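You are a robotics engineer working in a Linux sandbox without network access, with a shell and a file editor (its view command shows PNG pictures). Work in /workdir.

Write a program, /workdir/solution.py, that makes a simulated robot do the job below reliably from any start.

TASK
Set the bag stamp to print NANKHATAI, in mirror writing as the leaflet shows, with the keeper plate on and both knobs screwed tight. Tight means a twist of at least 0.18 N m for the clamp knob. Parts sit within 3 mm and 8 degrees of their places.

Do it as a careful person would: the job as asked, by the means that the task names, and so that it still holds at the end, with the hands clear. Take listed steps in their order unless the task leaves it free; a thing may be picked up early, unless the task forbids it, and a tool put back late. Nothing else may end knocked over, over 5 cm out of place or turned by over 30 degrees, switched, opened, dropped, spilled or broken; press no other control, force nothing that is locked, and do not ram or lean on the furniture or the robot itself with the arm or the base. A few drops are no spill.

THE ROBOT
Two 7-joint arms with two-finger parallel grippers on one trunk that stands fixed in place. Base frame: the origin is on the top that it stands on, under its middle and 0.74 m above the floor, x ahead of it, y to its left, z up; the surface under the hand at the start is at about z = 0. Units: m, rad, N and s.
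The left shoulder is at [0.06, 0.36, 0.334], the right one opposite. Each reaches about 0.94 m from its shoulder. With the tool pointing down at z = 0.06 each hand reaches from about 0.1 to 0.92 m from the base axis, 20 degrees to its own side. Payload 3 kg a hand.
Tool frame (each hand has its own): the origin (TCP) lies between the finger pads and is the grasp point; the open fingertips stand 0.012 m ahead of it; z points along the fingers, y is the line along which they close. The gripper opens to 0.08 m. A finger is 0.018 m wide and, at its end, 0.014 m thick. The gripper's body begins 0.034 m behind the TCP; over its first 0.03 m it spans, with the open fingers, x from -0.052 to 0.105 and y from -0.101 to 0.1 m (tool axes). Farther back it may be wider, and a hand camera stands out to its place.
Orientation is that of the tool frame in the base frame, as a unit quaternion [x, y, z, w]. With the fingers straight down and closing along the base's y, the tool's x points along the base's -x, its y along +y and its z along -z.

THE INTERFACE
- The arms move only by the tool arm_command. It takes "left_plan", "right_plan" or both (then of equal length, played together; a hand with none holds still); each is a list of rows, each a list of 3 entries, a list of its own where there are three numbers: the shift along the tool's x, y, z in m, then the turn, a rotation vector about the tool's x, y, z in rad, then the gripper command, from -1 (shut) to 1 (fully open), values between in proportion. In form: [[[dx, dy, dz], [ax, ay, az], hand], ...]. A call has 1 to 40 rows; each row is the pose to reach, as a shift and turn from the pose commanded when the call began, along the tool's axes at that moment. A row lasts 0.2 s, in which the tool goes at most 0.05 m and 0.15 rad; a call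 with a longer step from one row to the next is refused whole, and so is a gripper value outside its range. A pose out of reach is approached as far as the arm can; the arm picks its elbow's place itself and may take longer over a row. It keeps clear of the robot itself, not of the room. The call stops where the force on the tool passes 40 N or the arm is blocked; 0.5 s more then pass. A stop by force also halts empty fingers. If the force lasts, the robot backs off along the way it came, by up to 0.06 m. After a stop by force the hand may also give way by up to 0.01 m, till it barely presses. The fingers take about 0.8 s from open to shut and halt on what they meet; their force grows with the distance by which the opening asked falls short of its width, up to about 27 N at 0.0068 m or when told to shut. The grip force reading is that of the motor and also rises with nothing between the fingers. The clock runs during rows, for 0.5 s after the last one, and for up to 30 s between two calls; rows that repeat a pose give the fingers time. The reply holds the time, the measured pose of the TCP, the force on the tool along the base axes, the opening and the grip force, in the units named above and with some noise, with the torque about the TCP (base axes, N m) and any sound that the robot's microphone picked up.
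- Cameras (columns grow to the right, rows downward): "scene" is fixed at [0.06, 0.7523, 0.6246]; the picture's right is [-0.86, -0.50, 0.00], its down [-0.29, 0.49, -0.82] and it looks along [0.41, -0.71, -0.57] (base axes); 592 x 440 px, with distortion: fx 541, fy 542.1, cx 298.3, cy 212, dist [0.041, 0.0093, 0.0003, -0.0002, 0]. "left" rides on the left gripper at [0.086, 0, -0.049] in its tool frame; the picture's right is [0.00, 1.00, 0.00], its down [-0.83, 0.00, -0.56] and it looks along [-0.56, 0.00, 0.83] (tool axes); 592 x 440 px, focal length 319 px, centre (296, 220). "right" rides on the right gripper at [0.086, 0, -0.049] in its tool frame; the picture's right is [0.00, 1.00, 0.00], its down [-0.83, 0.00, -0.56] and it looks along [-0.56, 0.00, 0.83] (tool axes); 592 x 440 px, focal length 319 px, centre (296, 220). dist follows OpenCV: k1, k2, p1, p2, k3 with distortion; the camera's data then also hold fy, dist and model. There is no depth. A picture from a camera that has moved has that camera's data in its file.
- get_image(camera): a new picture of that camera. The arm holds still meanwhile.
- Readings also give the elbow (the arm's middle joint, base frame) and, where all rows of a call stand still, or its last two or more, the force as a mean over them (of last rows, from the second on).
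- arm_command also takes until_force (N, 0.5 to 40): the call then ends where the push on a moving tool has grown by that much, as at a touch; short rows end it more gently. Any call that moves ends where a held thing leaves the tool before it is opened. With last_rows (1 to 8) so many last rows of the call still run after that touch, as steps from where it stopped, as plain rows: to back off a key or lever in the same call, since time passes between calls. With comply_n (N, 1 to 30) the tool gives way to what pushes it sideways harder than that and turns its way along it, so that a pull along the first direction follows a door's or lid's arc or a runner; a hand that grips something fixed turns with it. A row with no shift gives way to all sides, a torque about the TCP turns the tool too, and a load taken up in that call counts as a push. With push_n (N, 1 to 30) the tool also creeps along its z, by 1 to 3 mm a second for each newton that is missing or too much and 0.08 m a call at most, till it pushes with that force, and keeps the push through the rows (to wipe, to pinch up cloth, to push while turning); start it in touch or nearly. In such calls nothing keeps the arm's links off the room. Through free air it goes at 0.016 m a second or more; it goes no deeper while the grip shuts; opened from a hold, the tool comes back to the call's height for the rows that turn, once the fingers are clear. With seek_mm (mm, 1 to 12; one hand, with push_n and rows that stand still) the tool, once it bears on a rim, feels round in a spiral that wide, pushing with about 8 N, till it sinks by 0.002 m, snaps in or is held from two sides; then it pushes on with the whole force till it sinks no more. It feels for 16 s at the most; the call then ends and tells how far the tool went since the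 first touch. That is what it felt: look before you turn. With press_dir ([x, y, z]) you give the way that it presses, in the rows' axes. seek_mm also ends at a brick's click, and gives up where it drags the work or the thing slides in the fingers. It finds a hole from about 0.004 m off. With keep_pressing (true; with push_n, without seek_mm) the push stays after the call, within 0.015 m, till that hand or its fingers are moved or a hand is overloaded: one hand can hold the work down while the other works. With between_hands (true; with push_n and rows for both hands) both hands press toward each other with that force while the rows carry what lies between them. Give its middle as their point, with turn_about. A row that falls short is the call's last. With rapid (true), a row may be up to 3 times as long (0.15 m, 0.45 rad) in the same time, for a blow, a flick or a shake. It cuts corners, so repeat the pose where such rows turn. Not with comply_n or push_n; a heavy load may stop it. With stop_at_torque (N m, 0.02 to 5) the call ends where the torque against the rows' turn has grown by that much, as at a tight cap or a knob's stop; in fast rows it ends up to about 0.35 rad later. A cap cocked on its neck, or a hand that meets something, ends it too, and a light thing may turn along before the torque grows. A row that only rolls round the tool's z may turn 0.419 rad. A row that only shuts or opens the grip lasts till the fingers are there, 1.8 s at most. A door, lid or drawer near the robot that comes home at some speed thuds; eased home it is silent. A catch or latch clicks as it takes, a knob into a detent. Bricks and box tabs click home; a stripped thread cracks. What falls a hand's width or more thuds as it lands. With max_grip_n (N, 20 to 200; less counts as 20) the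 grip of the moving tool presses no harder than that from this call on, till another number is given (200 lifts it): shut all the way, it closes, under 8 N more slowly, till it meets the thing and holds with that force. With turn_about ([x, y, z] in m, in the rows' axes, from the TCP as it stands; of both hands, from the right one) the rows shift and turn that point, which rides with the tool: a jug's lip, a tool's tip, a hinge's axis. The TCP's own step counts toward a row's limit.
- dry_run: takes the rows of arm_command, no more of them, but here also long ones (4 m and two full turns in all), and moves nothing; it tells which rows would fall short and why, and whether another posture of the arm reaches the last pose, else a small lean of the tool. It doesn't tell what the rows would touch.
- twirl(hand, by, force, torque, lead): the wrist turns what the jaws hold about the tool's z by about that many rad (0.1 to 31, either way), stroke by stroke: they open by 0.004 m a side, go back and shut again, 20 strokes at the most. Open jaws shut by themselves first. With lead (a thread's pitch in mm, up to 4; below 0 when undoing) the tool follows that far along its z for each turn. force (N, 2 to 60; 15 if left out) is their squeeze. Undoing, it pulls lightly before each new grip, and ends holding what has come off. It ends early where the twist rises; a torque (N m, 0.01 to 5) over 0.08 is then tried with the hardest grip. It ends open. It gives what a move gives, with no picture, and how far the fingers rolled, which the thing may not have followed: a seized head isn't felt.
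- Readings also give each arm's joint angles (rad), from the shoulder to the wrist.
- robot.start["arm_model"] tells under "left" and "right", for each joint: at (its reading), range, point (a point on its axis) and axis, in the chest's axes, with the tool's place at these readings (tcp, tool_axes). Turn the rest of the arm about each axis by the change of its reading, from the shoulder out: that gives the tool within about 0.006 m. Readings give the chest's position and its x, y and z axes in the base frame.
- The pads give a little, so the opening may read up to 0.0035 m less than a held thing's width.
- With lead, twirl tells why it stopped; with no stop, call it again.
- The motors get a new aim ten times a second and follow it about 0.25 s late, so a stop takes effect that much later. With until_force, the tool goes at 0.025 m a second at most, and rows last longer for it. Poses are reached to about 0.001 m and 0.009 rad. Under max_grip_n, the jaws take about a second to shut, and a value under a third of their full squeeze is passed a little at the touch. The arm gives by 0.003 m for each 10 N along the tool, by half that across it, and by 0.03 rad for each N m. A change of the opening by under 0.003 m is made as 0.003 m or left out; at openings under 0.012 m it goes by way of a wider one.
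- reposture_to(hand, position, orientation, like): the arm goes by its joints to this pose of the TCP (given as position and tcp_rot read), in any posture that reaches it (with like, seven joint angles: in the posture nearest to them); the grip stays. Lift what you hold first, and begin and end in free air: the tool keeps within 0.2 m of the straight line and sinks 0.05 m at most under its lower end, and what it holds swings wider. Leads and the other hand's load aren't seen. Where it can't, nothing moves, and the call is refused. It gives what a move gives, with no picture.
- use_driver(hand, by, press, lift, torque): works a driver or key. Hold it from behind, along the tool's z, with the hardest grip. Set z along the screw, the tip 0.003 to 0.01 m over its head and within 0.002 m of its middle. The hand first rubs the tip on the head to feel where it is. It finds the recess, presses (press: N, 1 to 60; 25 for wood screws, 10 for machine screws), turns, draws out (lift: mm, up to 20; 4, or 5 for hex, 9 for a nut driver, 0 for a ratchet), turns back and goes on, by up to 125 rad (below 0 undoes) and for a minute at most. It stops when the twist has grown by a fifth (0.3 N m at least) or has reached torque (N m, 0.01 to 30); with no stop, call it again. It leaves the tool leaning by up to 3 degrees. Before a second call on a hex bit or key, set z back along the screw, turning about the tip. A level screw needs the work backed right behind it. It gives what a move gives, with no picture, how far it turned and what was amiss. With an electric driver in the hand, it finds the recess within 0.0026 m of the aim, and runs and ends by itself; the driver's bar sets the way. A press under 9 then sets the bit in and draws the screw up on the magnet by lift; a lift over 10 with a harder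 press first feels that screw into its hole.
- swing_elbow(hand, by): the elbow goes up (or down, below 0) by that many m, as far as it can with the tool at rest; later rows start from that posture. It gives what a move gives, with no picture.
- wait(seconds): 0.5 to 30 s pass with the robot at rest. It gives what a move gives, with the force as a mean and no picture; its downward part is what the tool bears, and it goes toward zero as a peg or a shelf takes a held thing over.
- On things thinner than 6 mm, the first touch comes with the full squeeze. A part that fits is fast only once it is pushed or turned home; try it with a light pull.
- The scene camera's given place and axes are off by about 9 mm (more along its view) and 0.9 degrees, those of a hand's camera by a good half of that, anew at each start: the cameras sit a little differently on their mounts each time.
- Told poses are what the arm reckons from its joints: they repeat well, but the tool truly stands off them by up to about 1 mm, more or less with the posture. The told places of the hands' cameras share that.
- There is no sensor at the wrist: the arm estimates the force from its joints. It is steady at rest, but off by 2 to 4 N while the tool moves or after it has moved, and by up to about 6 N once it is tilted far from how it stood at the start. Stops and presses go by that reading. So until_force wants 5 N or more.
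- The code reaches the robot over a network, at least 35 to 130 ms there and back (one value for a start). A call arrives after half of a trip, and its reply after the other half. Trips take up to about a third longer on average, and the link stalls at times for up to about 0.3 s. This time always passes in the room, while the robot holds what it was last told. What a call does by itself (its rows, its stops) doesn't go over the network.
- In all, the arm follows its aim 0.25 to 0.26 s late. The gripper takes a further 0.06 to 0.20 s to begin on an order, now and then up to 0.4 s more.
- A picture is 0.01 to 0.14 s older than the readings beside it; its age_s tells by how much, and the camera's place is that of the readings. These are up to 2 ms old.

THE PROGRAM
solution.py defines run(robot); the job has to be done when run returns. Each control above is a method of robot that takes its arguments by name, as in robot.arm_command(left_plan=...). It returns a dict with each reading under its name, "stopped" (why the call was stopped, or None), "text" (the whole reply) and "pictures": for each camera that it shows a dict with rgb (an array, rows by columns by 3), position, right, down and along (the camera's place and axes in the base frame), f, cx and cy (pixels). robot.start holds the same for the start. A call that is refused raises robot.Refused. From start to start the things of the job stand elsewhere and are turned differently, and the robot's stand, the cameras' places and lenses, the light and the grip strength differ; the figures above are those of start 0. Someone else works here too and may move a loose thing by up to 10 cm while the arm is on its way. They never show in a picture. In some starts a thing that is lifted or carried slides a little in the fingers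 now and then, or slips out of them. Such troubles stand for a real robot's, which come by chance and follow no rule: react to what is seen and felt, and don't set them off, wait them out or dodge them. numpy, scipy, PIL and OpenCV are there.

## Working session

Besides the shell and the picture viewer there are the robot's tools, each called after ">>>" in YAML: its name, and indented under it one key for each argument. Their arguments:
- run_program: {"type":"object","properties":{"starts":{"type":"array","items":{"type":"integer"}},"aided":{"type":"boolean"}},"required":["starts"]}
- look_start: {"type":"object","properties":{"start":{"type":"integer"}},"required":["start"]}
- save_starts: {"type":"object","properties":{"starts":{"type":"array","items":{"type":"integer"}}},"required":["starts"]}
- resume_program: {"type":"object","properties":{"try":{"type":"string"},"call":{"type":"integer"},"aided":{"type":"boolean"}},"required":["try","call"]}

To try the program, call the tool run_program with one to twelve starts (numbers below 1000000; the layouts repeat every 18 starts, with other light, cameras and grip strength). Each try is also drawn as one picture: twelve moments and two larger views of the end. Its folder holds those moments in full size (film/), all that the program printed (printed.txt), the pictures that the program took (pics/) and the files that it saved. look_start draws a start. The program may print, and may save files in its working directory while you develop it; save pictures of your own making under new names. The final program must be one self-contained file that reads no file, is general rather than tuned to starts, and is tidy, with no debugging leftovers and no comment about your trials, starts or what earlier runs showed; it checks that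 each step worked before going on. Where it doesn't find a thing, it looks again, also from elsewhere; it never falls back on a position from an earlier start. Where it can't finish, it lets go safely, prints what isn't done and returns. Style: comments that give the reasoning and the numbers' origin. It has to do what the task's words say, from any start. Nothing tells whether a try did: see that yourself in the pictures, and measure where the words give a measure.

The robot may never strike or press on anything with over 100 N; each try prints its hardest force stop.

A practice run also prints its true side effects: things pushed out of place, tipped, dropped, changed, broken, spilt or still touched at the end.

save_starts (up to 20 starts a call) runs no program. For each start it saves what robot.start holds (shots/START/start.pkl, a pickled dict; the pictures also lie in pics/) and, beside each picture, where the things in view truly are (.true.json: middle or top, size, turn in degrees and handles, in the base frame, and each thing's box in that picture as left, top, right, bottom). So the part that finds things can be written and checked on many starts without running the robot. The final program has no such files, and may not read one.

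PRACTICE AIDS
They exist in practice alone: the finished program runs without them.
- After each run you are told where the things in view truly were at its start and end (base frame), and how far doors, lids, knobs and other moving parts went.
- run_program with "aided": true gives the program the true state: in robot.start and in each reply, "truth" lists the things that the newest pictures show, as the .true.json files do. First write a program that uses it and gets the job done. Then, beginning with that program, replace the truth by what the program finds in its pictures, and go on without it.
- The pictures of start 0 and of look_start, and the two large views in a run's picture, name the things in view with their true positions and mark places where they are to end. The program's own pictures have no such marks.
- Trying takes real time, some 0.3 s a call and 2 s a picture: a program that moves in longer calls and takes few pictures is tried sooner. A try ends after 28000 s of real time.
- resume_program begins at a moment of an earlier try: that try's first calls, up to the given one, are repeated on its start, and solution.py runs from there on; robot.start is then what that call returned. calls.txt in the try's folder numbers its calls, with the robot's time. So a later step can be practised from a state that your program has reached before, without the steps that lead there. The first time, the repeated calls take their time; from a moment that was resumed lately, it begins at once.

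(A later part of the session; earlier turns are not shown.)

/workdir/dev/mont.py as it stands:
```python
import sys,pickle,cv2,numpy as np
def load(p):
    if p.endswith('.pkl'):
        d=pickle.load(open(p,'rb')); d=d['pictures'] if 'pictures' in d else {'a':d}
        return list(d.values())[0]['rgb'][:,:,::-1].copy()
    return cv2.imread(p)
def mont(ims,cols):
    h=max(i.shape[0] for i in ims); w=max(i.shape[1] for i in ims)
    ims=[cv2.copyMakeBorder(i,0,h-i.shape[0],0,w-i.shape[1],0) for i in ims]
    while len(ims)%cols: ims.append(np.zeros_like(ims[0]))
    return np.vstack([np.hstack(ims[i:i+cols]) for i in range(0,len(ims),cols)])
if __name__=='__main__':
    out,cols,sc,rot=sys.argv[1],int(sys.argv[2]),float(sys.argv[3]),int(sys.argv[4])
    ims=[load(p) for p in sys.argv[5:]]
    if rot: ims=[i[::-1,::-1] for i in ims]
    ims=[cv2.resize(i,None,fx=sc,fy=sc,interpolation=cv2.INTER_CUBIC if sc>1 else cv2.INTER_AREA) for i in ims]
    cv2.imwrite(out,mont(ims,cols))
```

```bash
cd /workdir; cat dev/p4_plan.py; cat dev/p6_debug.py
```

```text
# ----------------------------------------------------------------------------------------------
# Ways to hold a thing and to set it down
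# ----------------------------------------------------------------------------------------------

HOVER = 0.055       # the hand looks from this high over a grasp, clear of the tallest block
PLAY = 0.010        # the fingers open this much wider than the thing, if there is room
ON_ITS_SIDE = 8     # the cost of setting a thing down other than upright
ARM_WEIGHT = 0.3    # what the arm's comfort counts beside the safety of a grasp
RESTING = np.array([(0, 0, 1), (1, 0, 0), (-1, 0, 0), (0, 0.99, -0.139), (0, -0.99, -0.139)])  # what may point up
HAND_OUTLINE = np.unique((PALM + fingers(0.02)).corners.reshape(-1, 3) * [1, 0, 1], axis=0)


def lifted(P, by):
    """Tool poses moved upward, in the plane of the pads so that these pass the thing freely."""
    up = np.array([0, 0, 1]) - P[..., 2, 1, None] * P[..., :3, 1]
    return pose(by * up / norm(up)[..., None]) @ P


def lowest(T, points):
    """The height of the lowest of the points, for each of the poses T."""
    return (T[..., 2, :3] @ points.T).min(-1) + T[..., 2, 3]


def tightness(gap, weight):
    """A cost for coming nearer than 5 mm, the sum of what pictures and arm may be off by."""
    return np.where(gap > 0.0008, weight * np.maximum(1 - gap / 0.005, 0), np.inf)


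def settled(shape, T, level):
    """The pose into which a thing tips when it is let go so: the nearest way that it can rest."""
    up = RESTING[np.argmax(RESTING @ T[2, :3])]
    axis = np.cross(T[:3, :3] @ up, [0, 0, 1])
    about = shift(*shape.middle(T))
    return shape.rest(about @ twist(np.r_[0, 0, 0, axis]) @ inv(about) @ T, level)


def stances(shape, held):
    """How to set down a thing that is held so (in tool axes): tool poses over the origin, costs.

    The hand can tilt by about 33 degrees with its camera down and by 62 with it up before it meets
    the table, which together is just enough to stand a lying block up. A block may be let go a few
    degrees off upright; it tips only at 20. Failing that, the thing is laid on a side.
    """
    ups = held[:, :3, :3] @ RESTING.T
    best, cheapest = np.zeros_like(held), np.full(len(held), np.inf)
    for side, lean in itertools.product(range(len(RESTING)), (0, 2, -2, 4, -4, 7, -7)):
        x, y, z = ups[..., side].T
        P = DOWN @ spin(1, np.arctan2(x, -z) + lean * DEG)
        P[:, 2, 3] = -lowest(P @ held, shape.corners)
        P[:, 0, 3] = -(P @ held @ [*shape.middle(np.eye(4)), 1])[:, 0]
        cost = ON_ITS_SIDE * (side > 0) + 0.2 * abs(lean) + tightness(lowest(P, HAND_OUTLINE), 2)
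        better = (cost < cheapest) & (P[:, 2, 2] < 0) & (np.abs(y) < 0.25)
        best[better], cheapest[better] = P[better], cost[better]
    return best, cheapest


@dataclass
class Grasps:
    """Tool poses in a thing's frame. Those of one `family` differ only by a shift.

    Each has the width between the pads, a cost, and further costs for setting the thing down and
    for fitting it to the holder.
    """
    T: np.ndarray
    family: np.ndarray
    width: np.ndarray
    cost: np.ndarray
    setting: np.ndarray
    fitting: np.ndarray

    def ranked(self, T, to_fit):
        """The grasps that keep the hand off the table with the thing at T, best first, and costs."""
        poses = T @ self.T
        tilt, roll = np.arccos(np.clip(-poses[:, 2, 2], -1, 1)), np.abs(poses[:, 2, 1])
        cost = self.cost + (self.fitting if to_fit else self.setting) + 2 * tilt + 2 * roll
        index = np.flatnonzero(np.isfinite(cost) & (tilt < 72 * DEG) & (roll < 0.72))
        index = index[lowest(poses[index], HAND_OUTLINE) > 0.0008]
        index = index[np.argsort(cost[index])]
        return index, cost[index]


def face(x, z0, z1):
    """Points 2 mm apart on a flat side, `x` mm to both sides of its middle."""
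    return np.array(list(itertools.product(np.arange(1 - x, x, 2), [0], np.arange(z0 + 1, z1, 2)))) * MM


def side_grasps(shape, width, frames, step, side, avoid=np.zeros((0, 3)), fits=lambda T: False):
    """Grasps across two opposite sides, along the y of each frame and at any tilt about it.

    The more of `side` the pads cover the better, and they must keep off `avoid`. `fits` tells
    which of the grasps leave room for fitting the thing.
    """
    tilts, x, z = (a.ravel() for a in np.meshgrid(np.arange(0, 360, step), np.arange(-14, 15, 2),
                                                  np.arange(-8, 33, 2)))
    T = pose(np.c_[x, 0 * x, z] * MM) @ DOWN @ spin(1, tilts * DEG)

    def under_pad(points, margin):
        x, z = (np.float32(row[:, :3]) @ np.float32(points.T) + row[:, 3:] for row in inv(T).swapaxes(0, 1)[::2])
        return (np.abs(x) < 0.009 + margin) & (z > -0.009) & (z < 0.012 + margin)

    cover = under_pad(side, 0).mean(1)
    cover /= cover.max()
    # The thing stays 6 mm clear of the palm, and a round one has to lie well within the pads' width.
    off_centre = np.abs(inv(T)[:, 0] @ [*side.mean(0), 1])
    keep = ((cover > 0.27) & ~under_pad(avoid, 0.0025).any(1) & ((off_centre < 0.004) | (shape is not KNOB))
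            & (lowest(inv(frames[0] @ T), shape.corners) > -0.028))
    each = lambda values: np.tile(values[keep], len(frames))
    T = (frames[:, None] @ T[keep]).reshape(-1, 4, 4)
    family = each(tilts) + 360 * np.repeat(np.arange(len(frames)), keep.sum()) + 1j * width
    return Grasps(T, family, np.full(len(T), width), each(1.5 / cover - 1.5 + 0.03 * np.abs(x)),
                  stances(shape, inv(T))[1], np.where(fits(T), 0, np.full(len(T), np.inf)))


def all_grasps():
    """The grasps of blocks, knobs and the plate, by their colour."""
    # A block goes into its pocket held across the holder, by its body, with the hand above its foot.
    across = side_grasps(BLANK, 0.019, spin(2, [0, np.pi]), 3, face(7, FOOT_TOP, BODY_TOP), face(7, 0, FOOT_TOP),
                         lambda T: (lowest(T, HAND_OUTLINE) > 0.0115) & (T[:, 2, 2] < -0.7))
    along = side_grasps(BLANK, 0.014, spin(2, [np.pi / 2, -np.pi / 2]), 3, face(9, 0, BODY_TOP))
    ends = shift(z=TYPE_HEIGHT / 2 * MM) @ spin(0, [np.pi / 2, -np.pi / 2]) @ shift(z=-0.015)
    by_ends = side_grasps(BLANK, 0.031, ends, 6, face(6, 7, 23))
    by_foot = side_grasps(BLANK, 0.024, spin(2, [0, np.pi]), 3, face(7, 1, FOOT_TOP))
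    kinds = (across, along, by_ends, by_foot)
    block = Grasps(*map(np.concatenate, zip(*(vars(kind).values() for kind in kinds))))
    # A knob is screwed about the tool's own axis.
    knob = side_grasps(KNOB, 0.025, spin(2, np.arange(0, 360, 15) * DEG), 6, face(3, 2, KNOB_TOP),
                       fits=lambda T: (T[:, 2, 2] < -0.999) & (norm(T[:, :2, 3]) == 0) & (T[:, 2, 3] > 0.013))
    # The plate is held across its width, best at its middle and with the fingertips 5 mm below it.
    x, z, turns = (a.ravel() for a in np.meshgrid([0, -20, 20, -40, 40], [7, 9, 11, 13], [0, 180]))
    plate = Grasps(pose(np.c_[x, 0 * x, z] * MM) @ spin(2, turns * DEG) @ DOWN, turns + 1j * x,
                   np.full(len(x), 0.042), 0.06 * np.abs(x) + 0.3 * (z - 7), 0.0 * x, 0.0 * x)
    return {"cream": block, "dark": knob, "brass": plate}


@dataclass
class Plan:
    """A way to take a thing: the tool's pose in the thing's frame, and the fingers' settings."""
    arm: Arm
    thing: Thing
    grasp: np.ndarray
    width: float
    opening: float
    cost: float


class Planner:
    """Chooses grasps, places to set things down, and strokes.

    `failed` lists the arms and tool poses that have been tried in vain, so that a second attempt
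    goes about it differently.
    """

    def __init__(self, scene):
        self.scene, self.grasps, self.failed = scene, all_grasps(), []

    def room(self, thing, poses, opening):
        """A cost for the hand's nearness to other things; most for those that could be upset."""
        points = np.array(poses)[:, :3, 3]
        middle = points.mean(0)
        within = norm(points - middle).max() + 0.2
        return sum(tightness(hand_gap(poses, opening, boxes.near(middle, within), 0.005), weight)
                   for boxes, weight in ((self.scene.fixtures(), 1), (self.scene.things(but=thing), 4)))

    def effort(self, arm, thing, P):
        """The arm's cost for coming down to the pose P."""
        misses = [apart(P, Q) for tried, Q in self.failed if tried is arm]
        return (ARM_WEIGHT * arm.effort([lifted(P, HOVER), P], self.scene.obstacles(but=thing))
                + sum(3 * np.exp(-distance / 0.02 - angle / 0.3) for distance, angle in misses))

    def seat_room(self, thing, poses, width):
        """The hand's room at a seat, shut and opened; taken a little above, as it may stop there."""
        poses = lifted(poses, 0.006 if thing.shape is PLATE else 0.002)
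        shut = self.room(thing, poses, width) if thing.is_block else 0
        return 0.5 * np.minimum(shut, 8) + self.room(thing, poses, width + 0.008)

    def grasp(self, arm, thing, seats=None):
        """The best plan for taking the thing, or None.

        With `seats`, the grasp must suit fitting the thing, at one of these poses if any are given;
        else it must suit setting the thing down.
        """
        grasps = self.grasps[thing.shape.cue]
        index, cost = grasps.ranked(thing.T, seats is not None)
        best, tried = Plan(arm, thing, None, 0, 0, np.inf), defaultdict(list)
        for first in range(0, len(index), 300):
            if cost[first] > best.cost - 0.8:
                break
            chunk, found = index[first:first + 300], []
            for width in set(grasps.width[chunk]):
                these = grasps.width[chunk] == width
                G, base = grasps.T[chunk[these]], cost[first:first + 300][these]
                if seats:
                    base = base + np.min([self.seat_room(thing, seat @ G, width) for seat in seats], 0)
                for play, extra in ((PLAY, 0), (0.006, 1)):
                    total = base + extra + self.room(thing, thing.T @ G, width + play)
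                    found += [(c, i, width + play) for c, i in zip(total, chunk[these]) if c < np.inf]
            for total, i, opening in sorted(found):
                # Nearly equal grasps fare alike with the arm, so only the best of a family is tried;
                # but close to the arm's own column a few millimetres decide.
                P = thing.T @ grasps.T[i]
                out = min(norm(P[:2, 3] - arm.chain.shoulder[:2]), 0.2)
                if total > best.cost - 0.8 or any(cheaper <= total and out < before + 0.003
                                                  for cheaper, before in tried[grasps.family[i]]):
                    continue
                if self.room(thing, [lifted(P, by) for by in (0.012, 0.025, 0.04, HOVER)], opening).max() > total:
                    continue
                tried[grasps.family[i]].append((total, out))
                total += self.effort(arm, thing, P)
                if seats and total < best.cost:
                    total += min(self.effort(arm, thing, seat @ grasps.T[i]) for seat in seats)
                if total < best.cost:
                    best = Plan(arm, thing, grasps.T[i], grasps.width[i], opening, total)
        return best if best.cost < np.inf else None

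    def seat(self, arm, thing, seats, held):
        """Which of the seats suits the arm best with the thing held so; None if none will do."""
        poses = np.array(seats) @ inv(held)
        costs = self.seat_room(thing, poses, arm.width) + [self.effort(arm, thing, P) for P in poses]
        return costs.argmin() if costs.min() < np.inf else None

    def spots(self, arm, reach):
        """Level places on the table or the mat with `reach` of room round them, clear of the walls,
        the leaflet and the arms' feet by a hand's breadth."""
        scene = self.scene
        xy = np.array(list(itertools.product(np.arange(0.2, 0.6, 0.015), np.arange(-0.55, 0.53, 0.015))))
        spots = raised(xy, 0.004)
        keep = scene.supports().distance(spots) > reach - 0.01
        if scene.mat is not None:
            on_mat = MAT.solid.at(scene.mat).grown([-reach / 2, -reach / 2, 0]).distance(spots) < 0
            keep, spots[on_mat, 2] = keep | on_mat, 0.012
        keep &= scene.things().distance(spots) > reach
        keep &= (scene.screens() + WALLS).distance(spots + [0, 0, 0.06]) > reach + 0.07
        keep &= np.minimum(*(norm(xy - a.chain.shoulder[:2]) for a in (arm, arm.other))) > 0.25
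        return spots[keep] - [0, 0, 0.004]

    def spot(self, arm, thing, held):
        """The tool pose for setting the thing down near the hand, at a place and turn from which it
        can be taken up again in the best way; and the level there. None if there is no room."""
        (stance,), (cost,) = stances(thing.shape, held[None])
        spots = self.spots(arm, 0.16 if thing.shape is PLATE else 0.045)
        if cost == np.inf or not len(spots):
            return None
        grasps = self.grasps[thing.shape.cue]
        again = grasps.ranked(stance @ held, to_fit=cost < ON_ITS_SIDE)[0][0]
        uses = ((stance, arm.width + PLAY), (stance @ held @ grasps.T[again], grasps.width[again] + PLAY))
        way = 3 * norm(spots[:, :2] - arm.T[:2, 3])
        spots, way = spots[np.argsort(way)], np.sort(way)
        best, cheapest = None, np.inf
        for first, yaw in itertools.product(range(0, len(spots), 80), np.arange(0, 360, 20) * DEG):
            if way[first] > cheapest - 0.8:
                break
            places, cost = pose(spots[first:first + 80], rot(2, yaw)), way[first:first + 80]
            for P, opening in uses:
                # A further 10 mm from other things leave room for the poses to change a little.
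                cost = (cost + self.room(thing, lifted(places @ P, 0.001), opening)
                        + (hand_gap(places @ P, opening, self.scene.things(), 0.015) < 0.015))
            if cost.min() < cheapest - 0.8:
                place = places[cost.argmin()]
                total = cost.min() + sum(self.effort(arm, thing, place @ P) for P, _ in uses)
                if total < cheapest:
                    best, cheapest = (place @ stance, place[2, 3]), total
        return best

    def strokes(self, arm, knob, stud):
        """The tool pose at which strokes on a seated knob begin and how far they turn; or None.

        The open fingers must pass the last letter, and the hand the leaflet.
        """
        step = 10 * DEG
        poses = shift(*stud) @ DOWN @ spin(2, np.arange(36) * step)
        letters = sum((thing.solid.at(self.scene.holder) for thing in self.scene.fitted.values()
                       if thing.is_block), NOTHING)
        free = ((hand_gap(poses, 0.034, letters) > 0.002)
                & (hand_gap(poses, 0.04, self.scene.screens() + WALLS + STAND) > 0.008))
        best, cheapest = None, np.inf
        for count, first in itertools.product((15, 11, 8, 5, 3), range(36)):
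            shortness = 0.5 * (15 - count)
            if shortness < cheapest - 2 and np.roll(free, -first)[:count + 1].all():
                way = [lifted(poses[first], HOVER), poses[first], poses[(first + count) % 36]]
                cost = shortness + arm.effort(way, self.scene.obstacles(but=knob))
                if cost < cheapest:
                    best, cheapest = (poses[first], count * step), cost
        return best


# ---- development only ----
import pickle, time, traceback, builtins
np.set_printoptions(precision=2, suppress=True, linewidth=200)
_LOG = open("log.txt", "w"); _D = dict(job=None, n=0, calls=0, t=0, truth={})
def log(*a):
    builtins.print(f"[{_D['calls']} {_D['t']:.0f}s]", *a, file=_LOG, flush=True)
def print(*a):
    log("PRINT", *a); builtins.print(*a)
def _plan(p):
    P = p.thing.T @ p.grasp
    return f"{p.arm.name} c{p.cost:.1f} w{p.width*1e3:.0f}/{p.opening*1e3:.0f} tilt {np.arcsin(P[2,0])/DEG:.0f} roll {np.arcsin(P[2,1])/DEG:.0f} at {(p.grasp[:3,3]*1e3).round(0)} low {lowest(P,HAND_OUTLINE)*1e3:.1f}"
Plan.__repr__ = _plan
def _err(th, truth):
    tr = [t for t in truth if "tilt" in t and ("block" in t["name"]) == th.is_block and ("plate" in t["name"]) == (th.shape is PLATE)]
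    if not tr: return ""
    c = carry(th.T, [0, 0, .0155 if th.is_block else .002 if th.shape is PLATE else .006]); t = min(tr, key=lambda t: norm(c - t["centre"]))
    return f"<{t['name'][6:8]} t{t['tilt']} e{((c - t['centre'])*1e3).round(1)}>"
def _thing(th, truth):
    return f"{th}@{(th.middle*1e3).round(0)} t{np.arccos(th.T[2,2].clip(-1,1))/DEG:.0f}{'L'*th.leans}{'' if th.sure else '?'} {_err(th, truth)}"
class _Robot:
    def __init__(s, r): s.r = r; s.start = r.start; s.Refused = r.Refused
    def __getattr__(s, name):
        def call(**k):
            try: o = getattr(s.r, name)(**k)
            except s.r.Refused as e: log("REFUSED", name, e); raise
            _D["calls"] += 1; _D["t"] = o.get("time", _D["t"])
            if name == "get_image":
                job = _D["job"]; p = dict(o["pictures"][k["camera"]]); rgb = p.pop("rgb"); cam = job.cameras[k["camera"]]
                _D["last"] = o.get("truth", [])
                for t in _D["last"]: _D["truth"][t["name"], tuple(t["centre"])] = t
                p.update(label=traceback.extract_stack()[-3].name, arm=k["camera"], width=job.arm.width, truth=o.get("truth"), png=cv2.imencode(".png", rgb)[1], mount=cam.mount, wood=cam.wood, state=_state(job))
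                with open("pics.pkl", "ab") as f: pickle.dump(p, f)
                log("pic", _D["n"], p["label"], k["camera"]); _D["n"] += 1
            elif name == "dry_run":
                if "fall short" in o["text"]: log("DRY", o["text"])
            else:
                if o.get("stopped") and "until_force" not in k: log("STOPPED", name, o["stopped"])
                for line in o["text"].split("\n"):
                    if "sound" in line or "heard" in line or "thud" in line: log("SOUND", line)
            return o
        return call
def _pack(th):
    return th and (next(k for k, s in {**BLOCKS, "blank": BLANK, "knob": KNOB, "plate": PLATE}.items() if s is th.shape), th.T, th.level, th.leans, th.sure, th.letter, th.looks)
def _state(job):
    sc = job.scene
    return dict(large={k: getattr(sc, k) for k in ("holder", "leaflet", "mat", "board")}, boxes={k: (getattr(sc, k).T, getattr(sc, k).half) for k in ("rests", "cloth")},
                plate=_pack(sc.plate), loose=[_pack(t) for t in sc.loose], fitted={p.name: _pack(t) for p, t in sc.fitted.items()}, carried=_pack(job.carried), held=job.held,
                cams={k: (c.mount, c.wood) for k, c in job.cameras.items()}, q=(job.left.q, job.right.q))
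_init = Job.__init__
def _job(self, robot): _init(self, _Robot(robot)); _D["job"] = self
Job.__init__ = _job
def _wrap(name):
    f = getattr(Scene, name)
    def g(self, *a, **k):
        before = {id(t): t.sure for t in self.loose}; old = list(self.loose); t0 = time.process_time(); r = f(self, *a, **k)
        if name == "update" or not _D.get("seen"):
            _D["seen"] = 1; truth = _D["last"] if name == "update" and len(a[0]) == 1 else list(_D["truth"].values())
            if Scene.checks: log("  checks", str(Scene.checks).replace("np.float64", "")); Scene.checks.clear()
            for t in self.loose:
                if before.get(id(t)) is None or before[id(t)] and not t.sure: log("  new " if id(t) not in before else "  doubt", _thing(t, truth), str(getattr(t, "dbg", "")[:3]).replace("np.float64", ""))
            gone = [t for t in old if t not in self.loose and self.things().distance(t.middle) > 0.004]
            if gone: log("  gone", [_thing(t, []) for t in gone])
            log("  count", len(self.blocks), len(self.knobs), len(self.fitted), "cpu %.1f" % (time.process_time() - t0))
        return r
    setattr(Scene, name, g)
_wrap("update"); _wrap("discover")
```

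```bash
cd /workdir; cat dev/p5_task.py
```

```text
# ----------------------------------------------------------------------------------------------
# The job
# ----------------------------------------------------------------------------------------------

TOUCH = 7           # N: a contact, as against the 2 to 4 N that the force reading is off in motion
TORQUE = 0.3        # N m: well over the 0.18 asked for, since the wrist only estimates it
THREAD = 0.006      # a knob meets the thread this far above its seat
SPARES = "LE"
ALL_ROUND = np.arange(0, 360, 30) * DEG
HAND_WIDTH = {"cream": 0.019, "dark": 0.025, "brass": 0.042}


@dataclass(eq=False)
class Place:
    """Where a part goes, in the holder's frame.

    `jam` is how far above its seat a part may stop and still have gone in; a part that sits on top
    of the dividers, the letters or the stud stops at least 2 mm higher.
    """
    name: str
    shape: Shape
    seats: list
    jam: float

    def takes(self, thing):
        return thing.shape is self.shape and (thing.upright or self.shape is PLATE)


def places():
    both_ways = lambda T: [T, T @ HALF_TURN]
    letters = [Place(f"letter {k + 1} ({letter})", BLOCKS[letter],
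                     both_ways(pocket(k))[:1 + (letter in SAME_UPSIDE_DOWN)], 0.006)
               for k, letter in enumerate(WORD)]
    plate = Place("the keeper plate", PLATE, both_ways(shift(z=HOLDER_TOP * MM)), 0.011)
    knobs = [Place(f"knob {k + 1}", KNOB, [shift(x * MM, 0, (HOLDER_TOP + PLATE_TOP) * MM + THREAD)], 0.003)
             for k, x in enumerate((STUD_X, -STUD_X))]
    return letters + [plate] + knobs


def viewpoint(point, distance, yaw, tilt):
    """The tool pose from which the hand camera looks at the point, this far off the vertical."""
    R = spin(2, yaw) @ DOWN @ spin(1, CAMERA_LEAN - tilt)
    return shift(*(np.array(point) - carry(R @ MOUNT, [0, 0, distance]))) @ R


class Job:
    def __init__(self, robot):
        self.robot, self.scene = robot, Scene()
        self.planner = Planner(self.scene)
        self.left, self.right = (Arm(robot, name, self.scene) for name in ("left", "right"))
        self.left.other, self.right.other = self.right, self.left
        self.cameras = {"left": Camera(), "right": Camera()}
        self.arm = self.left        # the one at work; the other waits aside
        self.carried = None         # the thing in its hand,
        self.held = None            # and that thing's pose in tool axes
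        self.missed = []            # points where something was lost sight of

    # Arms

    def arms_for(self, point):
        return (self.left, self.right) if point[1] > -0.04 else (self.right, self.left)

    def park(self, arm):
        side = np.sign(arm.chain.shoulder[1])
        aside = shift(0.34, 0.52 * side, 0.42) @ spin(2, 0.5 * side) @ DOWN
        if apart(arm.T, aside)[0] > 0.01:
            arm.go([aside])

    def use(self, arm):
        self.arm = arm.other
        self.park(arm.other)
        self.arm = arm

    def lower(self, P):
        """Comes down to the pose P or to a touch. Returns how far above P the tool has stopped."""
        arm = self.arm
        above = lambda: arm.T[2, 3] - P[2, 3]
        # The arm stops a quarter of a second late, so the last 20 mm go at 10 mm a second.
        stopped = above() > 0.024 and arm.move(lifted(P, 0.02), step=0.005, until_force=TOUCH)
        stopped = stopped or arm.move(P, step=0.002, until_force=TOUCH)
        log("lower", stopped, "above %.1f" % (above() / MM), arm.force)  # DEBUG
        return above()

    def rise(self):
        """Lifts the hand straight up till it and its load are clear of everything on the table."""
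        arm = self.arm
        low = (PALM + fingers(arm.width) + arm.load).at(arm.T).corners[..., 2].min()
        if low < HOVER:
            # Slowly at first, so that what the fingers brush isn't dragged along.
            start = arm.aim
            arm.glide(*[lifted(start, by) for by in (0.003, 0.008, 0.016, max(HOVER + 0.005 - low, 0.03))])

    # Looking

    def picture(self):
        # The arm takes about a second after a move to settle within 0.1 mm.
        self.arm.read(self.robot.wait(seconds=0.5))
        name = self.arm.name
        return View(self.robot.get_image(camera=name)["pictures"][name], self.cameras[name],
                    fingers(self.arm.width))

    def look(self, arm, point, distance, tilt, yaws=ALL_ROUND):
        """A list with a view of the point, from the one of these sides that suits the arm best; an
        empty list if it can take none of them."""
        self.use(arm)
        obstacles, screens = self.scene.obstacles(), self.scene.screens() + STAND
        options = []
        for yaw in yaws:
            P = viewpoint(point, distance, yaw, tilt * DEG)
            hand = (PALM + fingers(arm.opening) + arm.load).at(P)
            if (hand.gaps(obstacles + CLUTTER).min() > 0.015
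                    and not screens.hide((P @ MOUNT)[:3, 3], np.array([point]) + [0, 0, 0.02])[0]):
                options.append((arm.effort([P], obstacles), P))
        for cost, P in sorted(options, key=lambda option: option[0])[:2]:
            try:
                if cost < np.inf:
                    arm.go([P])
                    return [self.picture()]
            except Trouble as trouble:
                print(trouble)
        return []

    def look_twice(self, point, distance, tilts=(8, 36)):
        """Two views of the point from different sides, by whichever arm can take them."""
        views = []
        for arm in (self.arm,) if self.carried else self.arms_for(point):
            for tilt in (*tilts, 22, 45):
                sights = [(view.eye - point) / norm(view.eye - point) for view in views]
                yaws = [yaw for yaw in ALL_ROUND
                        if all(-(viewpoint(point, 1, yaw, tilt * DEG) @ MOUNT)[:3, 2] @ sight < np.cos(33 * DEG)
                               for sight in sights)]
                views += self.look(arm, point, distance, tilt, yaws)
                if len(views) == 2:
                    return views
        return views

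    def overview(self, x=0.36, distance=0.335):
        """Views that cover the whole width of the table from high up."""
        sweep = ((self.left, 0.42), (self.left, 0.18), (self.right, -0.02), (self.right, -0.22), (self.right, -0.42))
        return [view for arm, y in sweep for view in self.look(arm, (x, y, 0), distance, 10, [0])]

    def survey(self):
        """Finds the holder, calibrates the cameras on it, and then finds everything else."""
        scene = self.scene
        for arm in (self.left, self.right):
            arm.glide(shift(z=max(0.38 - arm.T[2, 3], 0)) @ arm.aim, step=0.045)
        views = []
        for x in (0.36, 0.42, 0.3):
            views += self.overview(x)
            scene.holder, scene.leaflet = find_oblong(views, HOLDER, "grey", 133, 26, HOLDER_TOP), find_leaflet(views)
            if scene.holder is not None and scene.leaflet is not None:
                break
        else:
            raise Trouble("the holder or the leaflet is nowhere to be seen")
        # The holder is alike at both ends. As in the leaflet, the letters' tops point away.
        if scene.holder[0, 1] < 0:
            scene.holder = scene.holder @ HALF_TURN
        for arm in (self.right, self.left):
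            self.calibrate(arm)
        scene.map_large_things(views)
        scene.discover(views)

    def calibrate(self, arm):
        camera = self.cameras[arm.name]
        for attempt in range(3):
            T, camera.mount = self.scene.holder, MOUNT
            sides = ((0, 5, 0.2), (45, 34, 0.22), (90, 30, 0.19), (180, 15, 0.2), (225, 20, 0.2), (270, 10, 0.17))
            views = [view for yaw, tilt, distance in sides for view in self.look(
                arm, carry(T, [0, 0, 0.017]), distance, tilt, yaw_of(T) + np.array([yaw, yaw + 15]) * DEG)]
            if len(views) > 3:
                T, share = calibrate(camera, views, T)
                log("calibrated", arm.name, len(views), share, (inv(MOUNT) @ camera.mount)[:3, 3] / MM)  # DEBUG
                if share > 0.7:
                    self.scene.holder = T
                    return
            self.find_holder()
        raise Trouble(f"the {arm.name} camera's pictures of the holder don't agree")

    def find_holder(self):
        """Looks for the holder afresh, round where it was."""
        scene = self.scene
        views = self.look_twice(carry(scene.holder, [0, 0, 0.017]), 0.32, (8, 28))
        if any(place.shape is PLATE for place in scene.fitted):
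            T = find_plate(views)
        else:
            T = find_oblong(views, HOLDER, "grey", 133, 26, HOLDER_TOP)
        if T is None:
            raise Trouble("the holder is not to be seen")
        turn = wrap(2 * (yaw_of(T) - yaw_of(scene.holder))) / 2
        scene.holder = fit_level(views, HOLDER, flat(*T[:2, 3], 0, yaw_of(scene.holder) + turn), [8, 4, 2])[0]

    def find_plate(self):
        scene = self.scene
        T = find_plate(self.look_twice(scene.plate.middle, 0.3, (8, 30))) if scene.plate else None
        T = find_plate(self.overview()) if T is None else T
        if T is None:
            raise Trouble("the plate is not to be seen")
        scene.plate = Thing(PLATE, T, sure=True)

    def inspect(self, thing):
        """Looks closely at a thing, and with it at the doubtful ones round it."""
        scene = self.scene
        near = [other.middle for other in scene.doubtful() if norm(other.middle - thing.middle) < 0.08]
        point, looks = thing.middle if thing.looks else np.mean(near + [thing.middle], 0), thing.looks
        thing.sure = False
        scene.update(self.look_twice(point, (0.19, 0.15, 0.22)[looks % 3], ((8, 36), (30, 30), (20, 40))[looks % 3]))
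        for other in scene.loose:
            if norm(other.middle - thing.middle) < 0.015:
                other.looks = looks + 1

    def search(self, wide):
        """Looks for missing things: round where they were lost, or else all over the table."""
        scene = self.scene
        while self.missed and not scene.complete():
            point = self.missed.pop()
            scene.update(self.look_twice(np.r_[point[:2], 0.01], 0.27))
        self.missed = []
        for x, y in itertools.product((0.28, 0.48), np.arange(0.5, -0.6, -0.2) if wide else []):
            if not scene.complete():
                scene.update(self.look(self.arms_for((x, y))[0], (x, y, 0.01), 0.27, 15))

    # Handling

    def take(self, plan):
        """Picks the thing up, after a last look from just above it."""
        arm, thing, scene = plan.arm, plan.thing, self.scene
        log("take", thing, thing.middle, plan)  # DEBUG
        self.use(arm)
        arm.grip(plan.opening)
        P = thing.T @ plan.grasp
        self.planner.failed.append((arm, P))
        arm.go([lifted(P, HOVER), P])
        if not scene.still_there(thing, self.picture()):
            self.missed.append(thing.middle)
            raise Trouble(f"the {thing} isn't where it was")
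        P = thing.T @ plan.grasp
        if self.planner.room(thing, [P, lifted(P, 0.02)], plan.opening).max() == np.inf:
            raise Trouble(f"there is no room to take the {thing} that way")
        arm.glide(lifted(P, 0.045))
        thing.sure = False
        if self.lower(P) > 0.002:
            raise Trouble(f"the hand met something over the {thing}")
        # The pads give, so the width reads up to 3.5 mm short.
        if not -0.0035 < arm.grip(0) - plan.width < 0.002:
            arm.grip(plan.opening)
            raise Trouble(f"the fingers didn't shut on the {thing} as they should")
        self.planner.failed.pop()
        scene.remove(thing)
        self.carried, self.width = thing, plan.width
        self.hold(inv(plan.grasp))
        self.rise()

    def hold(self, held):
        self.held, self.arm.load = held, self.carried.shape.solid.at(held)

    def check_load(self, view):
        """Measures how the thing sits in the hand."""
        if self.arm.width < self.width - 0.004:
            raise Trouble(f"the {self.carried} has slipped out of the hand")
        held, share, hits = fit_held(view, self.carried.shape, self.held)
        log("held", self.carried, round(share, 2), hits, (held - self.held)[:3, 3] / MM, rotvec(held @ inv(self.held)) / DEG)  # DEBUG
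        if share > 0.5 and hits > 15:
            self.hold(held)
        return share > 0.5 and hits > 15

    def release(self, T, level, play=PLAY):
        """Lets go of the thing, which should then lie at T, and looks whether it does."""
        arm, thing = self.arm, self.carried
        arm.grip(arm.width + play)
        self.carried, arm.load = None, NOTHING
        thing.T, thing.level, thing.leans, thing.sure, thing.looks = T, level, False, False, 0
        self.scene.add(thing)
        self.rise()
        thing.sure = self.scene.still_there(thing, self.picture())
        if not thing.sure:
            self.missed.append(thing.middle)

    def put_down(self):
        """Sets the carried thing down on a free place, upright if the grasp allows."""
        arm, thing = self.arm, self.carried
        for _ in range(4):
            self.check_load(self.picture())
            found = self.planner.spot(arm, thing, self.held)
            if found is None:
                raise Trouble(f"there is no place to set the {thing} down")
            P, level = found
            log("put down", thing, P[:3, 3], "tilt", np.arcsin(P[2, 0]) / DEG)  # DEBUG
            self.planner.failed.append((arm, P))
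            arm.go([lifted(P, HOVER), P])
            self.planner.failed.pop()
            before = self.held
            self.check_load(self.picture())
            if apart(before, self.held)[1] < 3 * DEG:
                break
        P = shift(z=level - lowest(P @ self.held, thing.shape.corners)) @ P
        self.lower(lifted(P, -0.0015))
        self.release(settled(thing.shape, arm.T @ self.held, level), level)

    def check_holder(self, view):
        """Refits the holder in a close view; tells whether it is still there."""
        scene = self.scene
        T, share, hits = fit_holder(view, scene.holder, scene.things() + self.arm.load.grown(0.001).at(view.tool))
        log("holder", round(share, 2), hits, (inv(scene.holder) @ T)[:3, 3] / MM, (yaw_of(T) - yaw_of(scene.holder)) / DEG)  # DEBUG
        if share > 0.55 and hits > 40:
            scene.holder = T
        return share > 0.55 and hits > 40

    def insert(self, place):
        """Brings the carried part over its place, measures both, and lowers it in."""
        arm, thing, scene = self.arm, self.carried, self.scene
        for attempt in range(5):
            seats = self.seats(arm, place)
            k = self.planner.seat(arm, thing, seats, self.held)
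            if k is None:
                break
            seat = inv(scene.holder) @ seats[k]
            goal = lambda: scene.holder @ seat @ inv(self.held)
            arm.go([lifted(goal(), HOVER), goal()])
            if thing.shape is PLATE:
                # The plate hides the holder from straight above.
                arm.glide(shift(*scene.holder[:3, 1] * -0.07) @ arm.aim)
            view = self.picture()
            if not self.check_load(view):
                break
            if not self.check_holder(view):
                self.find_holder()
                continue
            P = goal()
            arm.glide(lifted(P, HOVER), lifted(P, 0.04))
            if self.lower(lifted(P, -0.001)) - 0.001 < place.jam:
                return self.release(scene.holder @ seat, (scene.holder @ seat)[2, 3], 0.008)
            print(f"{place.name} did not go in")
            self.rise()
        raise Trouble(f"{place.name} won't go in with this grasp")

    def seats(self, arm, place):
        """The poses in which the part may be set in. A knob goes on where its strokes begin."""
        seats = [self.scene.holder @ seat for seat in place.seats]
        if place.shape is not KNOB:
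            return seats
        found = self.planner.strokes(arm, self.carried, seats[0][:3, 3] + [0, 0, 0.008])
        if found is None:
            raise Trouble(f"the {arm.name} hand has no room to turn {place.name}")
        turn = yaw_of(found[0]) - yaw_of(inv(self.held))
        return [flat(*seats[0][:3, 3], turn)]

    def shift_aside(self, things):
        """Stands up or moves the one of these things that is easiest to take; False if none can be."""
        for choice in (0, 1):
            plans = [self.planner.grasp(self.arms_for(thing.middle)[choice], thing) for thing in things]
            if any(plans):
                self.take(min(filter(None, plans), key=lambda plan: plan.cost))
                self.put_down()
                return True
        return False

    # Steps

    def recover(self):
        """Frees the hand after trouble, and sets down what it may still hold."""
        arm = self.arm
        if self.carried and arm.read(self.robot.wait(seconds=0.5)) and arm.width < self.width - 0.004:
            print(f"the {self.carried} was lost on the way")
            self.missed.append(arm.T[:3, 3])
            self.carried, arm.load = None, NOTHING
        self.rise()
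        if self.carried:
            self.put_down()

    def advance(self, place):
        """Makes one move toward getting a part into this place."""
        scene = self.scene
        self.search(wide=False)
        doubtful = scene.doubtful()
        if doubtful:
            return self.inspect(min(doubtful, key=lambda thing: norm(thing.middle - self.arm.T[:3, 3])))
        if place.shape is PLATE and not (scene.plate and scene.plate.sure):
            return self.find_plate()
        if scene.note_fitted(place):
            return None
        movable = [thing for thing in scene.loose if not (thing.letter and thing.letter in SPARES)]
        if self.shift_aside([thing for thing in scene.loose if scene.on_holder(thing)]):
            return None
        ready = [thing for thing in scene.loose + [scene.plate] if thing and place.takes(thing)]
        seats = [] if place.shape is KNOB else [scene.holder @ seat for seat in place.seats]
        for choice in (0, 1):
            plans = [self.planner.grasp(self.arms_for(thing.middle)[choice], thing, seats) for thing in ready]
            if any(plans):
                self.take(min(filter(None, plans), key=lambda plan: plan.cost))
                self.insert(place)
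                return scene.note_fitted(place)
        # A part that stands too close to others is moved; one that lies is stood up and then read.
        wanted = ready or [thing for thing in movable if thing.shape.cue == place.shape.cue and not thing.upright]
        neighbours = [thing for thing in movable
                      if any(0 < norm(thing.middle - other.middle) < 0.09 for other in wanted)]
        if self.shift_aside(wanted) or self.shift_aside(neighbours):
            return None
        for thing in scene.loose:
            thing.sure, thing.looks = False, min(thing.looks, 2)
        self.search(wide=True)
        raise Trouble(f"nothing can be taken for {place.name}")

    def fit(self, place):
        troubles = 0
        for _ in range(60):
            try:
                self.recover()
                if place in self.scene.fitted:
                    return
                self.advance(place)
            except Trouble as trouble:
                print(trouble)
                troubles += 1
                if troubles > 12:
                    break
        raise Trouble(f"{place.name} could not be fitted")


def run(robot):
    job = Job(robot)
    job.survey()
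    for place in places()[:11]:
        job.fit(place)
        print(place.name, "is on")
    job.park(job.arm)
```

```bash
cd /workdir; ls runs | tail -5; cat lg.sh; grep -n "REFUSED" runs/009_start*/log.txt | cut -c1-330 | head -8; cat dev/t30.py; cat dev/an.py
```

```text
007_start3
008_start6
009_start0
009_start5
010_start0
#!/bin/sh
# lg.sh rundir [pattern to drop]
grep -v "^\[[0-9]* [0-9]*s\] \(pic\|  checks\|  count\)" /workdir/runs/$1/log.txt | sed 's/stopped in row [0-9]* ([a-z]* hand): the force on the tool changed by as much as was asked; the commanded pose now lies on the row.s line, as far along as the tool got/TOUCH/; s/\[([0-9-]*, [0-9.-]*, [0-9.]*, [0-9]*), (.*$//' | uniq | cut -c1-200
runs/009_start0/log.txt:75:[114 205s] REFUSED reposture_to it found no way there; nothing moved
runs/009_start0/log.txt:76:[114 205s] REFUSED reposture_to it found no way there; nothing moved
runs/009_start0/log.txt:77:[114 205s] REFUSED reposture_to it found no way there; nothing moved
runs/009_start0/log.txt:99:[148 262s] REFUSED reposture_to it found no way there; nothing moved
runs/009_start0/log.txt:100:[148 262s] REFUSED reposture_to it found no way there; nothing moved
runs/009_start0/log.txt:101:[148 262s] REFUSED reposture_to it found no way there; nothing moved
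runs/009_start0/log.txt:172:[265 431s] REFUSED reposture_to it found no way there; nothing moved
runs/009_start0/log.txt:173:[265 431s] REFUSED reposture_to it found no way there; nothing moved
exec(open('/workdir/dev/an.py').read().split("if __name__")[0])
P=load('009_start5'); C=cams(P)
for k in C: print(k,(inv(MOUNT)@C[k].mount)[:3,3]*1e3,rotvec(inv(MOUNT)@C[k].mount)/DEG)
old=pickle.load(open('/workdir/dev/cal1.pkl','rb'))
for k in C: print('old',k,(inv(MOUNT)@old[5,k][0])[:3,3]*1e3,rotvec(inv(MOUNT)@old[5,k][0])/DEG, old[5,k][1][:3,3]*1e3, yaw_of(old[5,k][1])/DEG)
H=P[17]['state']['large']['holder']; print(H[:3,3]*1e3,yaw_of(H)/DEG); H0=P[11]['state']['large']['holder']; print(H0[:3,3]*1e3,yaw_of(H0)/DEG)
show([draw(view(p,C),[(HOLDER,H)]) for p in P[11:17]],3)
# analysis helpers: load a run's picture stream, rebuild scenes, draw overlays
import sys,time,pickle,glob; sys.path.insert(0,'/workdir/dev')
from mont import mont
for f in ('p1_motion','p2_vision','p3_scene','p4_plan','p5_task'): exec(compile(open(f'/workdir/dev/{f}.py').read(),f,'exec'))
np.set_printoptions(precision=2,suppress=True,linewidth=190)
def log(*a): print(*a)
SH={**BLOCKS,'blank':BLANK,'knob':KNOB,'plate':PLATE}; PL={p.name:p for p in places()}
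def load(run):
    out=[]
    with open(f'/workdir/runs/{run}/pics.pkl','rb') as f:
        while 1:
            try: out.append(pickle.load(f))
            except EOFError: return out
def unpack(t): return t and Thing(SH[t[0]],*t[1:])
def scene(p):
    st=p['state']; sc=Scene()
    for k,v in st['large'].items(): setattr(sc,k,v)
    for k,v in st['boxes'].items(): setattr(sc,k,Boxes(*v))
    sc.plate=unpack(st['plate']); sc.loose=[unpack(t) for t in st['loose']]; sc.fitted={PL[k]:unpack(t) for k,t in st['fitted'].items()}
    return sc
def cams(P):
    out={}
    for k,(m,w) in P[-1]['state']['cams'].items(): out[k]=Camera(); out[k].mount,out[k].wood=m,w
    return out
def view(p,C):
    p=dict(p); p['rgb']=cv2.imdecode(p['png'],1); v=View(p,C[p['arm']],fingers(p['width'])); v.p=p; return v
def draw(v,items,sc=1,crop=None,size=220):
    im=v.p['rgb'].copy(); o=np.zeros(2)
    if crop is not None:
        o=np.clip(np.rint(v.project(np.array(crop))-size/2),0,np.maximum(v.size-size,0)).astype(int); im=im[o[1]:o[1]+size,o[0]:o[0]+size]
    im=cv2.resize(im,None,fx=sc,fy=sc,interpolation=cv2.INTER_CUBIC if sc>=1 else cv2.INTER_AREA)
    for shape,T,*col in items:
        e=shape.edges; pts=carry(T,e.points); own=((v.eye-pts)/norm(v.eye-pts)[:,None])@T[:3,:3]
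        ok=(np.sum(own*e.normal,1)>.12)&(np.sum(own*e.averted,1)<.08)&(v.depth(pts)>.02)
        for q in v.project(pts[ok]): cv2.circle(im,tuple(np.rint((q-o+.5)*sc-.5).astype(int).tolist()),int(sc>1.5),col[0] if col else (0,255,255),-1)
    return im
def overlay(p,C,sc=1,after=None,**k):
    v=view(p,C); s=scene(after or p); st=p['state']
    items=[(t.shape,t.T,(0,255,255) if t.sure else (255,0,255)) for t in s.loose+[s.plate] if t]
    if s.holder is not None: items+=[(POCKETS,s.holder,(0,255,0))]+[(t.shape,s.holder@t.T,(0,128,255)) for t in s.fitted.values()]
    if st['carried']: items.append((SH[st['carried'][0]],v.tool@(after or p)['state']['held'],(255,255,0)))
    return draw(v,items,sc,**k)
def show(ims,cols,name='a'): cv2.imwrite(f'/workdir/v/{name}.png',mont([np.ascontiguousarray(i[:,:,::-1]) if i.ndim==3 else cv2.cvtColor(i,cv2.COLOR_GRAY2BGR) for i in ims],cols))
if __name__=='__main__' and sys.argv[0].endswith('an.py'):
    P=load(sys.argv[1]); C=cams(P); idx=eval('list('+sys.argv[2]+')'); sc=float(sys.argv[4]) if len(sys.argv)>4 else 1; ims=[]
    for i in idx:
        im=draw(view(P[i],C),[],sc) if 'raw' in sys.argv else overlay(P[i],C,sc,P[min(i+1,len(P)-1)] if 'after' in sys.argv else None)
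        cv2.putText(im,f"{i} {P[i]['label']}",(5,18),0,0.6,(0,255,0),2); ims.append(im)
    show(ims,int(sys.argv[3]))
```

```bash
cd /workdir; grep -h "checks" runs/009_start0/log.txt | sed 's/^[^ ]* [^ ]*   checks //' | tr -d "[]'" | sed 's/), (/\n/g' | tr -d '()' | awk -F, '{ if ($2<0.62 || $4<0.15) print }' | tr '\n' ';' ; echo; grep -h "checks" runs/009_start0/log.txt | sed 's/), (/\n/g' | wc -l; ./lg.sh 009_start0 | head -90
```

```text
block I, 0.93, 91, 0.03, 0.5;block I, 0.96, 94, 0.06, 0.1;block, 0.51, 47, 0.78, 1.6;block, 0.82, 33, 0.1, 1.8;block, 0.78, 84, -0.13, 0.7;block, 0.8, 32, 0.09, 0.9;block, 0.8, 32, 0.09, 0.9;block, 0.93, 56, 0.14, 1.4;block T, 0.53, 51, 0.66, 0.5;block, 0.88, 35, 0.12, 0.4;block A, 0.91, 80, 0.03, 0.8;block A, 0.93, 52, -0.25, 1.1;
126
[43 61s] calibrated right 6 0.9299258037922506 [ 3.41  3.17 -4.67]
[64 97s] calibrated left 6 1.0 [ 3.78 -2.18  8.81]
[64 97s]   new  block@[266. 187.  21.] t0? < e t0 e[-0.1 -0.1 -0.5]> 
[64 97s]   new  block@[322. 352.  13.] t0? < a t98 e[-0.4 -2.7  4.5]> 
[64 97s]   new  block@[260. 116.  21.] t0? < h t0 e[-1.2  0.2 -0.5]> 
[64 97s]   new  block@[267. 270.  21.] t0? < n t0 e[-0.3  0.4 -0.5]> 
[64 97s]   new  block@[202. 205.   7.] t90? < n t90 e[-0.5 -1.1  0. ]> 
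[64 97s]   new  block@[406. 237.  21.] t0? < l t0 e[-0.2  1.  -0.5]> 
[64 97s]   new  block@[264. 310.  21.] t0? < t t0 e[-0.2  0.2 -0.5]> 
[64 97s]   new  block@[219.  95.  13.] t0? < k t0 e[-0.7 -0.5 -0.5]> 
[64 97s]   new  block@[228. 290.  21.] t0? < i t0 e[-0.6 -0.9 -0.5]> 
[64 97s]   new  block@[392.  66.  12.] t98? < a t98 e[-1.8  0.8  0.1]> 
[64 97s]   new  block@[480. 328.  13.] t0? < a t98 e[-5.9  1.6  4.5]> 
[64 97s]   new  knob@[ 301. -249.   14.] t0? <kn t0 e[-0.5 -0.6  0. ]> 
[64 97s]   new  knob@[ 276. -372.   14.] t0? <kn t0 e[0.6 0.3 0. ]> 
[72 123s]   new  knob@[ 301. -248.   14.] t0 <kn t0 e[-0.6  0.3  0. ]> 
[72 123s]   new  knob@[ 275. -371.   14.] t0 <kn t0 e[0.5 1.2 0. ]> 
[79 138s]   new  block@[393.  66.  12.] t98 < a t98 e[-0.6  0.6  0.1]> 
[85 149s]   new  block K@[220.  95.  13.] t0 < k t0 e[-0.3  0.1 -0.5]> 
[85 149s]   new  block H@[260. 117.  21.] t0 < h t0 e[-0.5  0.7 -0.5]> 
[85 149s]   new  block E@[265. 188.  21.] t0 < e t0 e[-1.2  0.6 -0.5]> 
[85 149s]   new  block@[201. 205.   7.] t90 < n t90 e[-1.2 -0.3  0. ]> 
[85 149s]   new  block N@[266. 271.  21.] t0 < n t0 e[-0.7  0.7 -0.5]> 
[92 165s]   new  block I@[228. 291.  21.] t0 < i t0 e[-0.7 -0.3 -0.5]> 
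[92 165s]   new  block T@[263. 311.  21.] t0 < t t0 e[-0.6  0.6 -0.5]> 
[92 165s]   new  block@[322. 353.  12.] t98 < a t98 e[-1.   0.8  0.1]> 
[98 178s]   new  block L@[406. 236.  21.] t0 < l t0 e[-0.4  0.  -0.5]> 
[98 178s]   new  block@[482. 326.  12.] t98? < a t98 e[-1.7  1.2  0.1]> 
[104 188s]   new  block@[482. 326.  12.] t98 < a t98 e[-1.   0.5  0.1]> 
[104 188s] take block N [0.27 0.27 0.02] left c2.5 w19/29 tilt 0 roll 0 at [ 2. -0. 26.] low 22.0
[112 202s] lower None above 0.1 [ 2.5  0.7 -0.4]
[114 205s] REFUSED reposture_to it found no way there; nothing moved
[114 205s] PRINT the left arm can't take a posture: it found no way there; nothing moved
[117 208s] held block N 1.0 43 [ 1.14  0.07 -0.22] [-0.05  1.27 -0.04]
[117 208s] put down block N [0.29 0.25 0.03] tilt -1.2695316382350719
[121 213s] held block N 0.86 37 [ 0.17 -0.04 -0.08] [ 0.09  0.11 -0.07]
[123 218s] lower TOUCH above 2.1 [ 1.5 -0.1 -0.4]
[127 222s]   doubt block I@[229. 291.  21.] t0? < i t0 e[-0.4 -0.1 -0.5]> 
[136 243s]   new  block I@[228. 291.  21.] t0 < i t0 e[-0.9  0.  -0.5]> 
[136 243s] take block N [0.29 0.24 0.02] left c2.1 w19/29 tilt 0 roll -0 at [ 0.  0. 26.] low 22.0
[145 258s] lower None above 0.2 [ 1.  -0.4 -1. ]
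[148 262s] REFUSED reposture_to it found no way there; nothing moved
[148 262s] PRINT the left arm can't take a posture: it found no way there; nothing moved
[151 264s] held block N 0.8 37 [ 0.95  0.01 -0.57] [ 0.01  0.7  -0.09]
[151 264s] put down block N [0.29 0.24 0.03] tilt -0.7035131445204226
[155 269s] held block N 1.0 48 [ 0.26 -0.03 -0.25] [ 0.   -0.46 -0.09]
[157 274s] lower TOUCH above 2.2 [1.5 0.  0.3]
[161 278s]   doubt block I@[228. 291.  21.] t0? < i t0 e[-1.  -0.5 -0.5]> 
[171 299s]   new  block I@[228. 291.  21.] t0 < i t0 e[-0.9 -0.3 -0.5]> 
[171 299s] take block N [0.29 0.24 0.02] right c1.3 w19/29 tilt 0 roll 0 at [ 0.  0. 26.] low 22.0
[180 313s] lower None above -0.1 [-1.6  1.3 -0.1]
[187 322s] held block N 0.87 52 [-0.84  0.09  1.63] [-0.05 -0.06 -0.02]
[187 322s] holder 0.87 146 [-0.16 -0.58 -0.3 ] -0.2923111482367778
[190 328s] lower None above -0.0 [-0.9  1.1 -0.3]
[194 332s] PRINT letter 1 (N) is on
[194 332s] take block [0.48 0.33 0.01] left c5.3 w14/24 tilt -32 roll -0 at [ 0.  8. 24.] low 1.9
[205 349s] lower None above 0.0 [ 1.6 -0.9 -0.5]
[209 353s] held block 0.89 16 [-0.26  0.01 -0.28] [-0.    0.62  0.01]
[209 353s] put down block [0.5  0.34 0.03] tilt 58.381824251537175
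[215 362s] held block 0.9 18 [ 1.06  0.01 -0.51] [-0.   -0.41 -0.  ]
[217 367s] lower None above 2.0 [ 0.1 -1.1  3.4]
[221 372s]   doubt block@[322. 353.  12.] t98? < a t98 e[-1.2  0.6  0.1]> 
[228 382s]   new  block@[322. 352.  12.] t98 < a t98 e[-0.7 -0.1  0.1]> 
[228 382s] take block A [0.5  0.34 0.01] left c1.9 w19/29 tilt 0 roll 0 at [-4.  0. 26.] low 14.0
[236 395s] lower None above 0.6 [ 1.2 -1.5  1. ]
[244 405s] held block A 1.0 73 [ 0.01 -0.05  3.27] [ 0.14 -1.   -0.04]
[244 405s] holder 0.84 127 [-0.14  0.06  0.2 ] 0.24555411707210834
[247 411s] lower TOUCH above 1.8 [ 1.7 -1.7  1.2]
[251 414s] PRINT letter 2 (A) is on
[251 414s] take block [0.39 0.07 0.01] left c5.3 w14/24 tilt -32 roll -0 at [ 0.  8. 24.] low 1.9
[260 426s] lower None above -0.2 [ 0.6 -0.6  0.7]
[264 429s] held block 0.9 18 [ 0.05  0.09 -0.19] [-0.09  0.83  0.06]
[264 429s] put down block [0.39 0.05 0.03] tilt 58.16679984850629
[265 431s] REFUSED reposture_to it found no way there; nothing moved
[265 431s] PRINT the left arm can't take a posture: it found no way there; nothing moved
[268 434s] held block 0.9 18 [ 0.15  0.02 -0.04] [ 0.01  0.14 -0.01]
[268 434s] put down block [0.39 0.05 0.03] tilt 58.02383992095806
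[268 434s] REFUSED reposture_to it found no way there; nothing moved
[273 443s] held block 0.89 16 [-0.19 -0.03  0.08] [ 0.02 -0.06 -0.01]
[275 449s] lower TOUCH above 2.0 [-0.7 -0.8 -0.2]
[279 453s]   new  block A@[393.  49.  13.] t0? < a t0 e[ 0.3  0.6 -0.5]> 
[285 460s]   new  block A@[393.  49.  13.] t0 < a t0 e[-0.   0.6 -0.5]> 
[285 460s] take block [0.32 0.35 0.01] left c5.9 w14/24 tilt -32 roll 0 at [ 0.  8. 24.] low 1.9
[295 475s] lower None above 0.0 [ 3.  -0.7 -1. ]
[299 479s] held block 0.95 18 [ 0.07 -0.06 -0.11] [ 0.1   1.03 -0.06]
[299 479s] put down block [0.33 0.38 0.03] tilt 57.97435566972983
[305 491s] held block 0.94 17 [-0.16  0.01  0.08] [ 0.06 -0.04 -0.03]
[307 497s] lower TOUCH above 2.5 [ 1.2 -2.1  1. ]
[311 500s] take block [0.2  0.21 0.01] left c10.3 w24/34 tilt -3 roll 0 at [-10.   0.   8.] low 4.5
[321 516s] lower None above -0.1 [-0.1 -1.9 -1.3]
```

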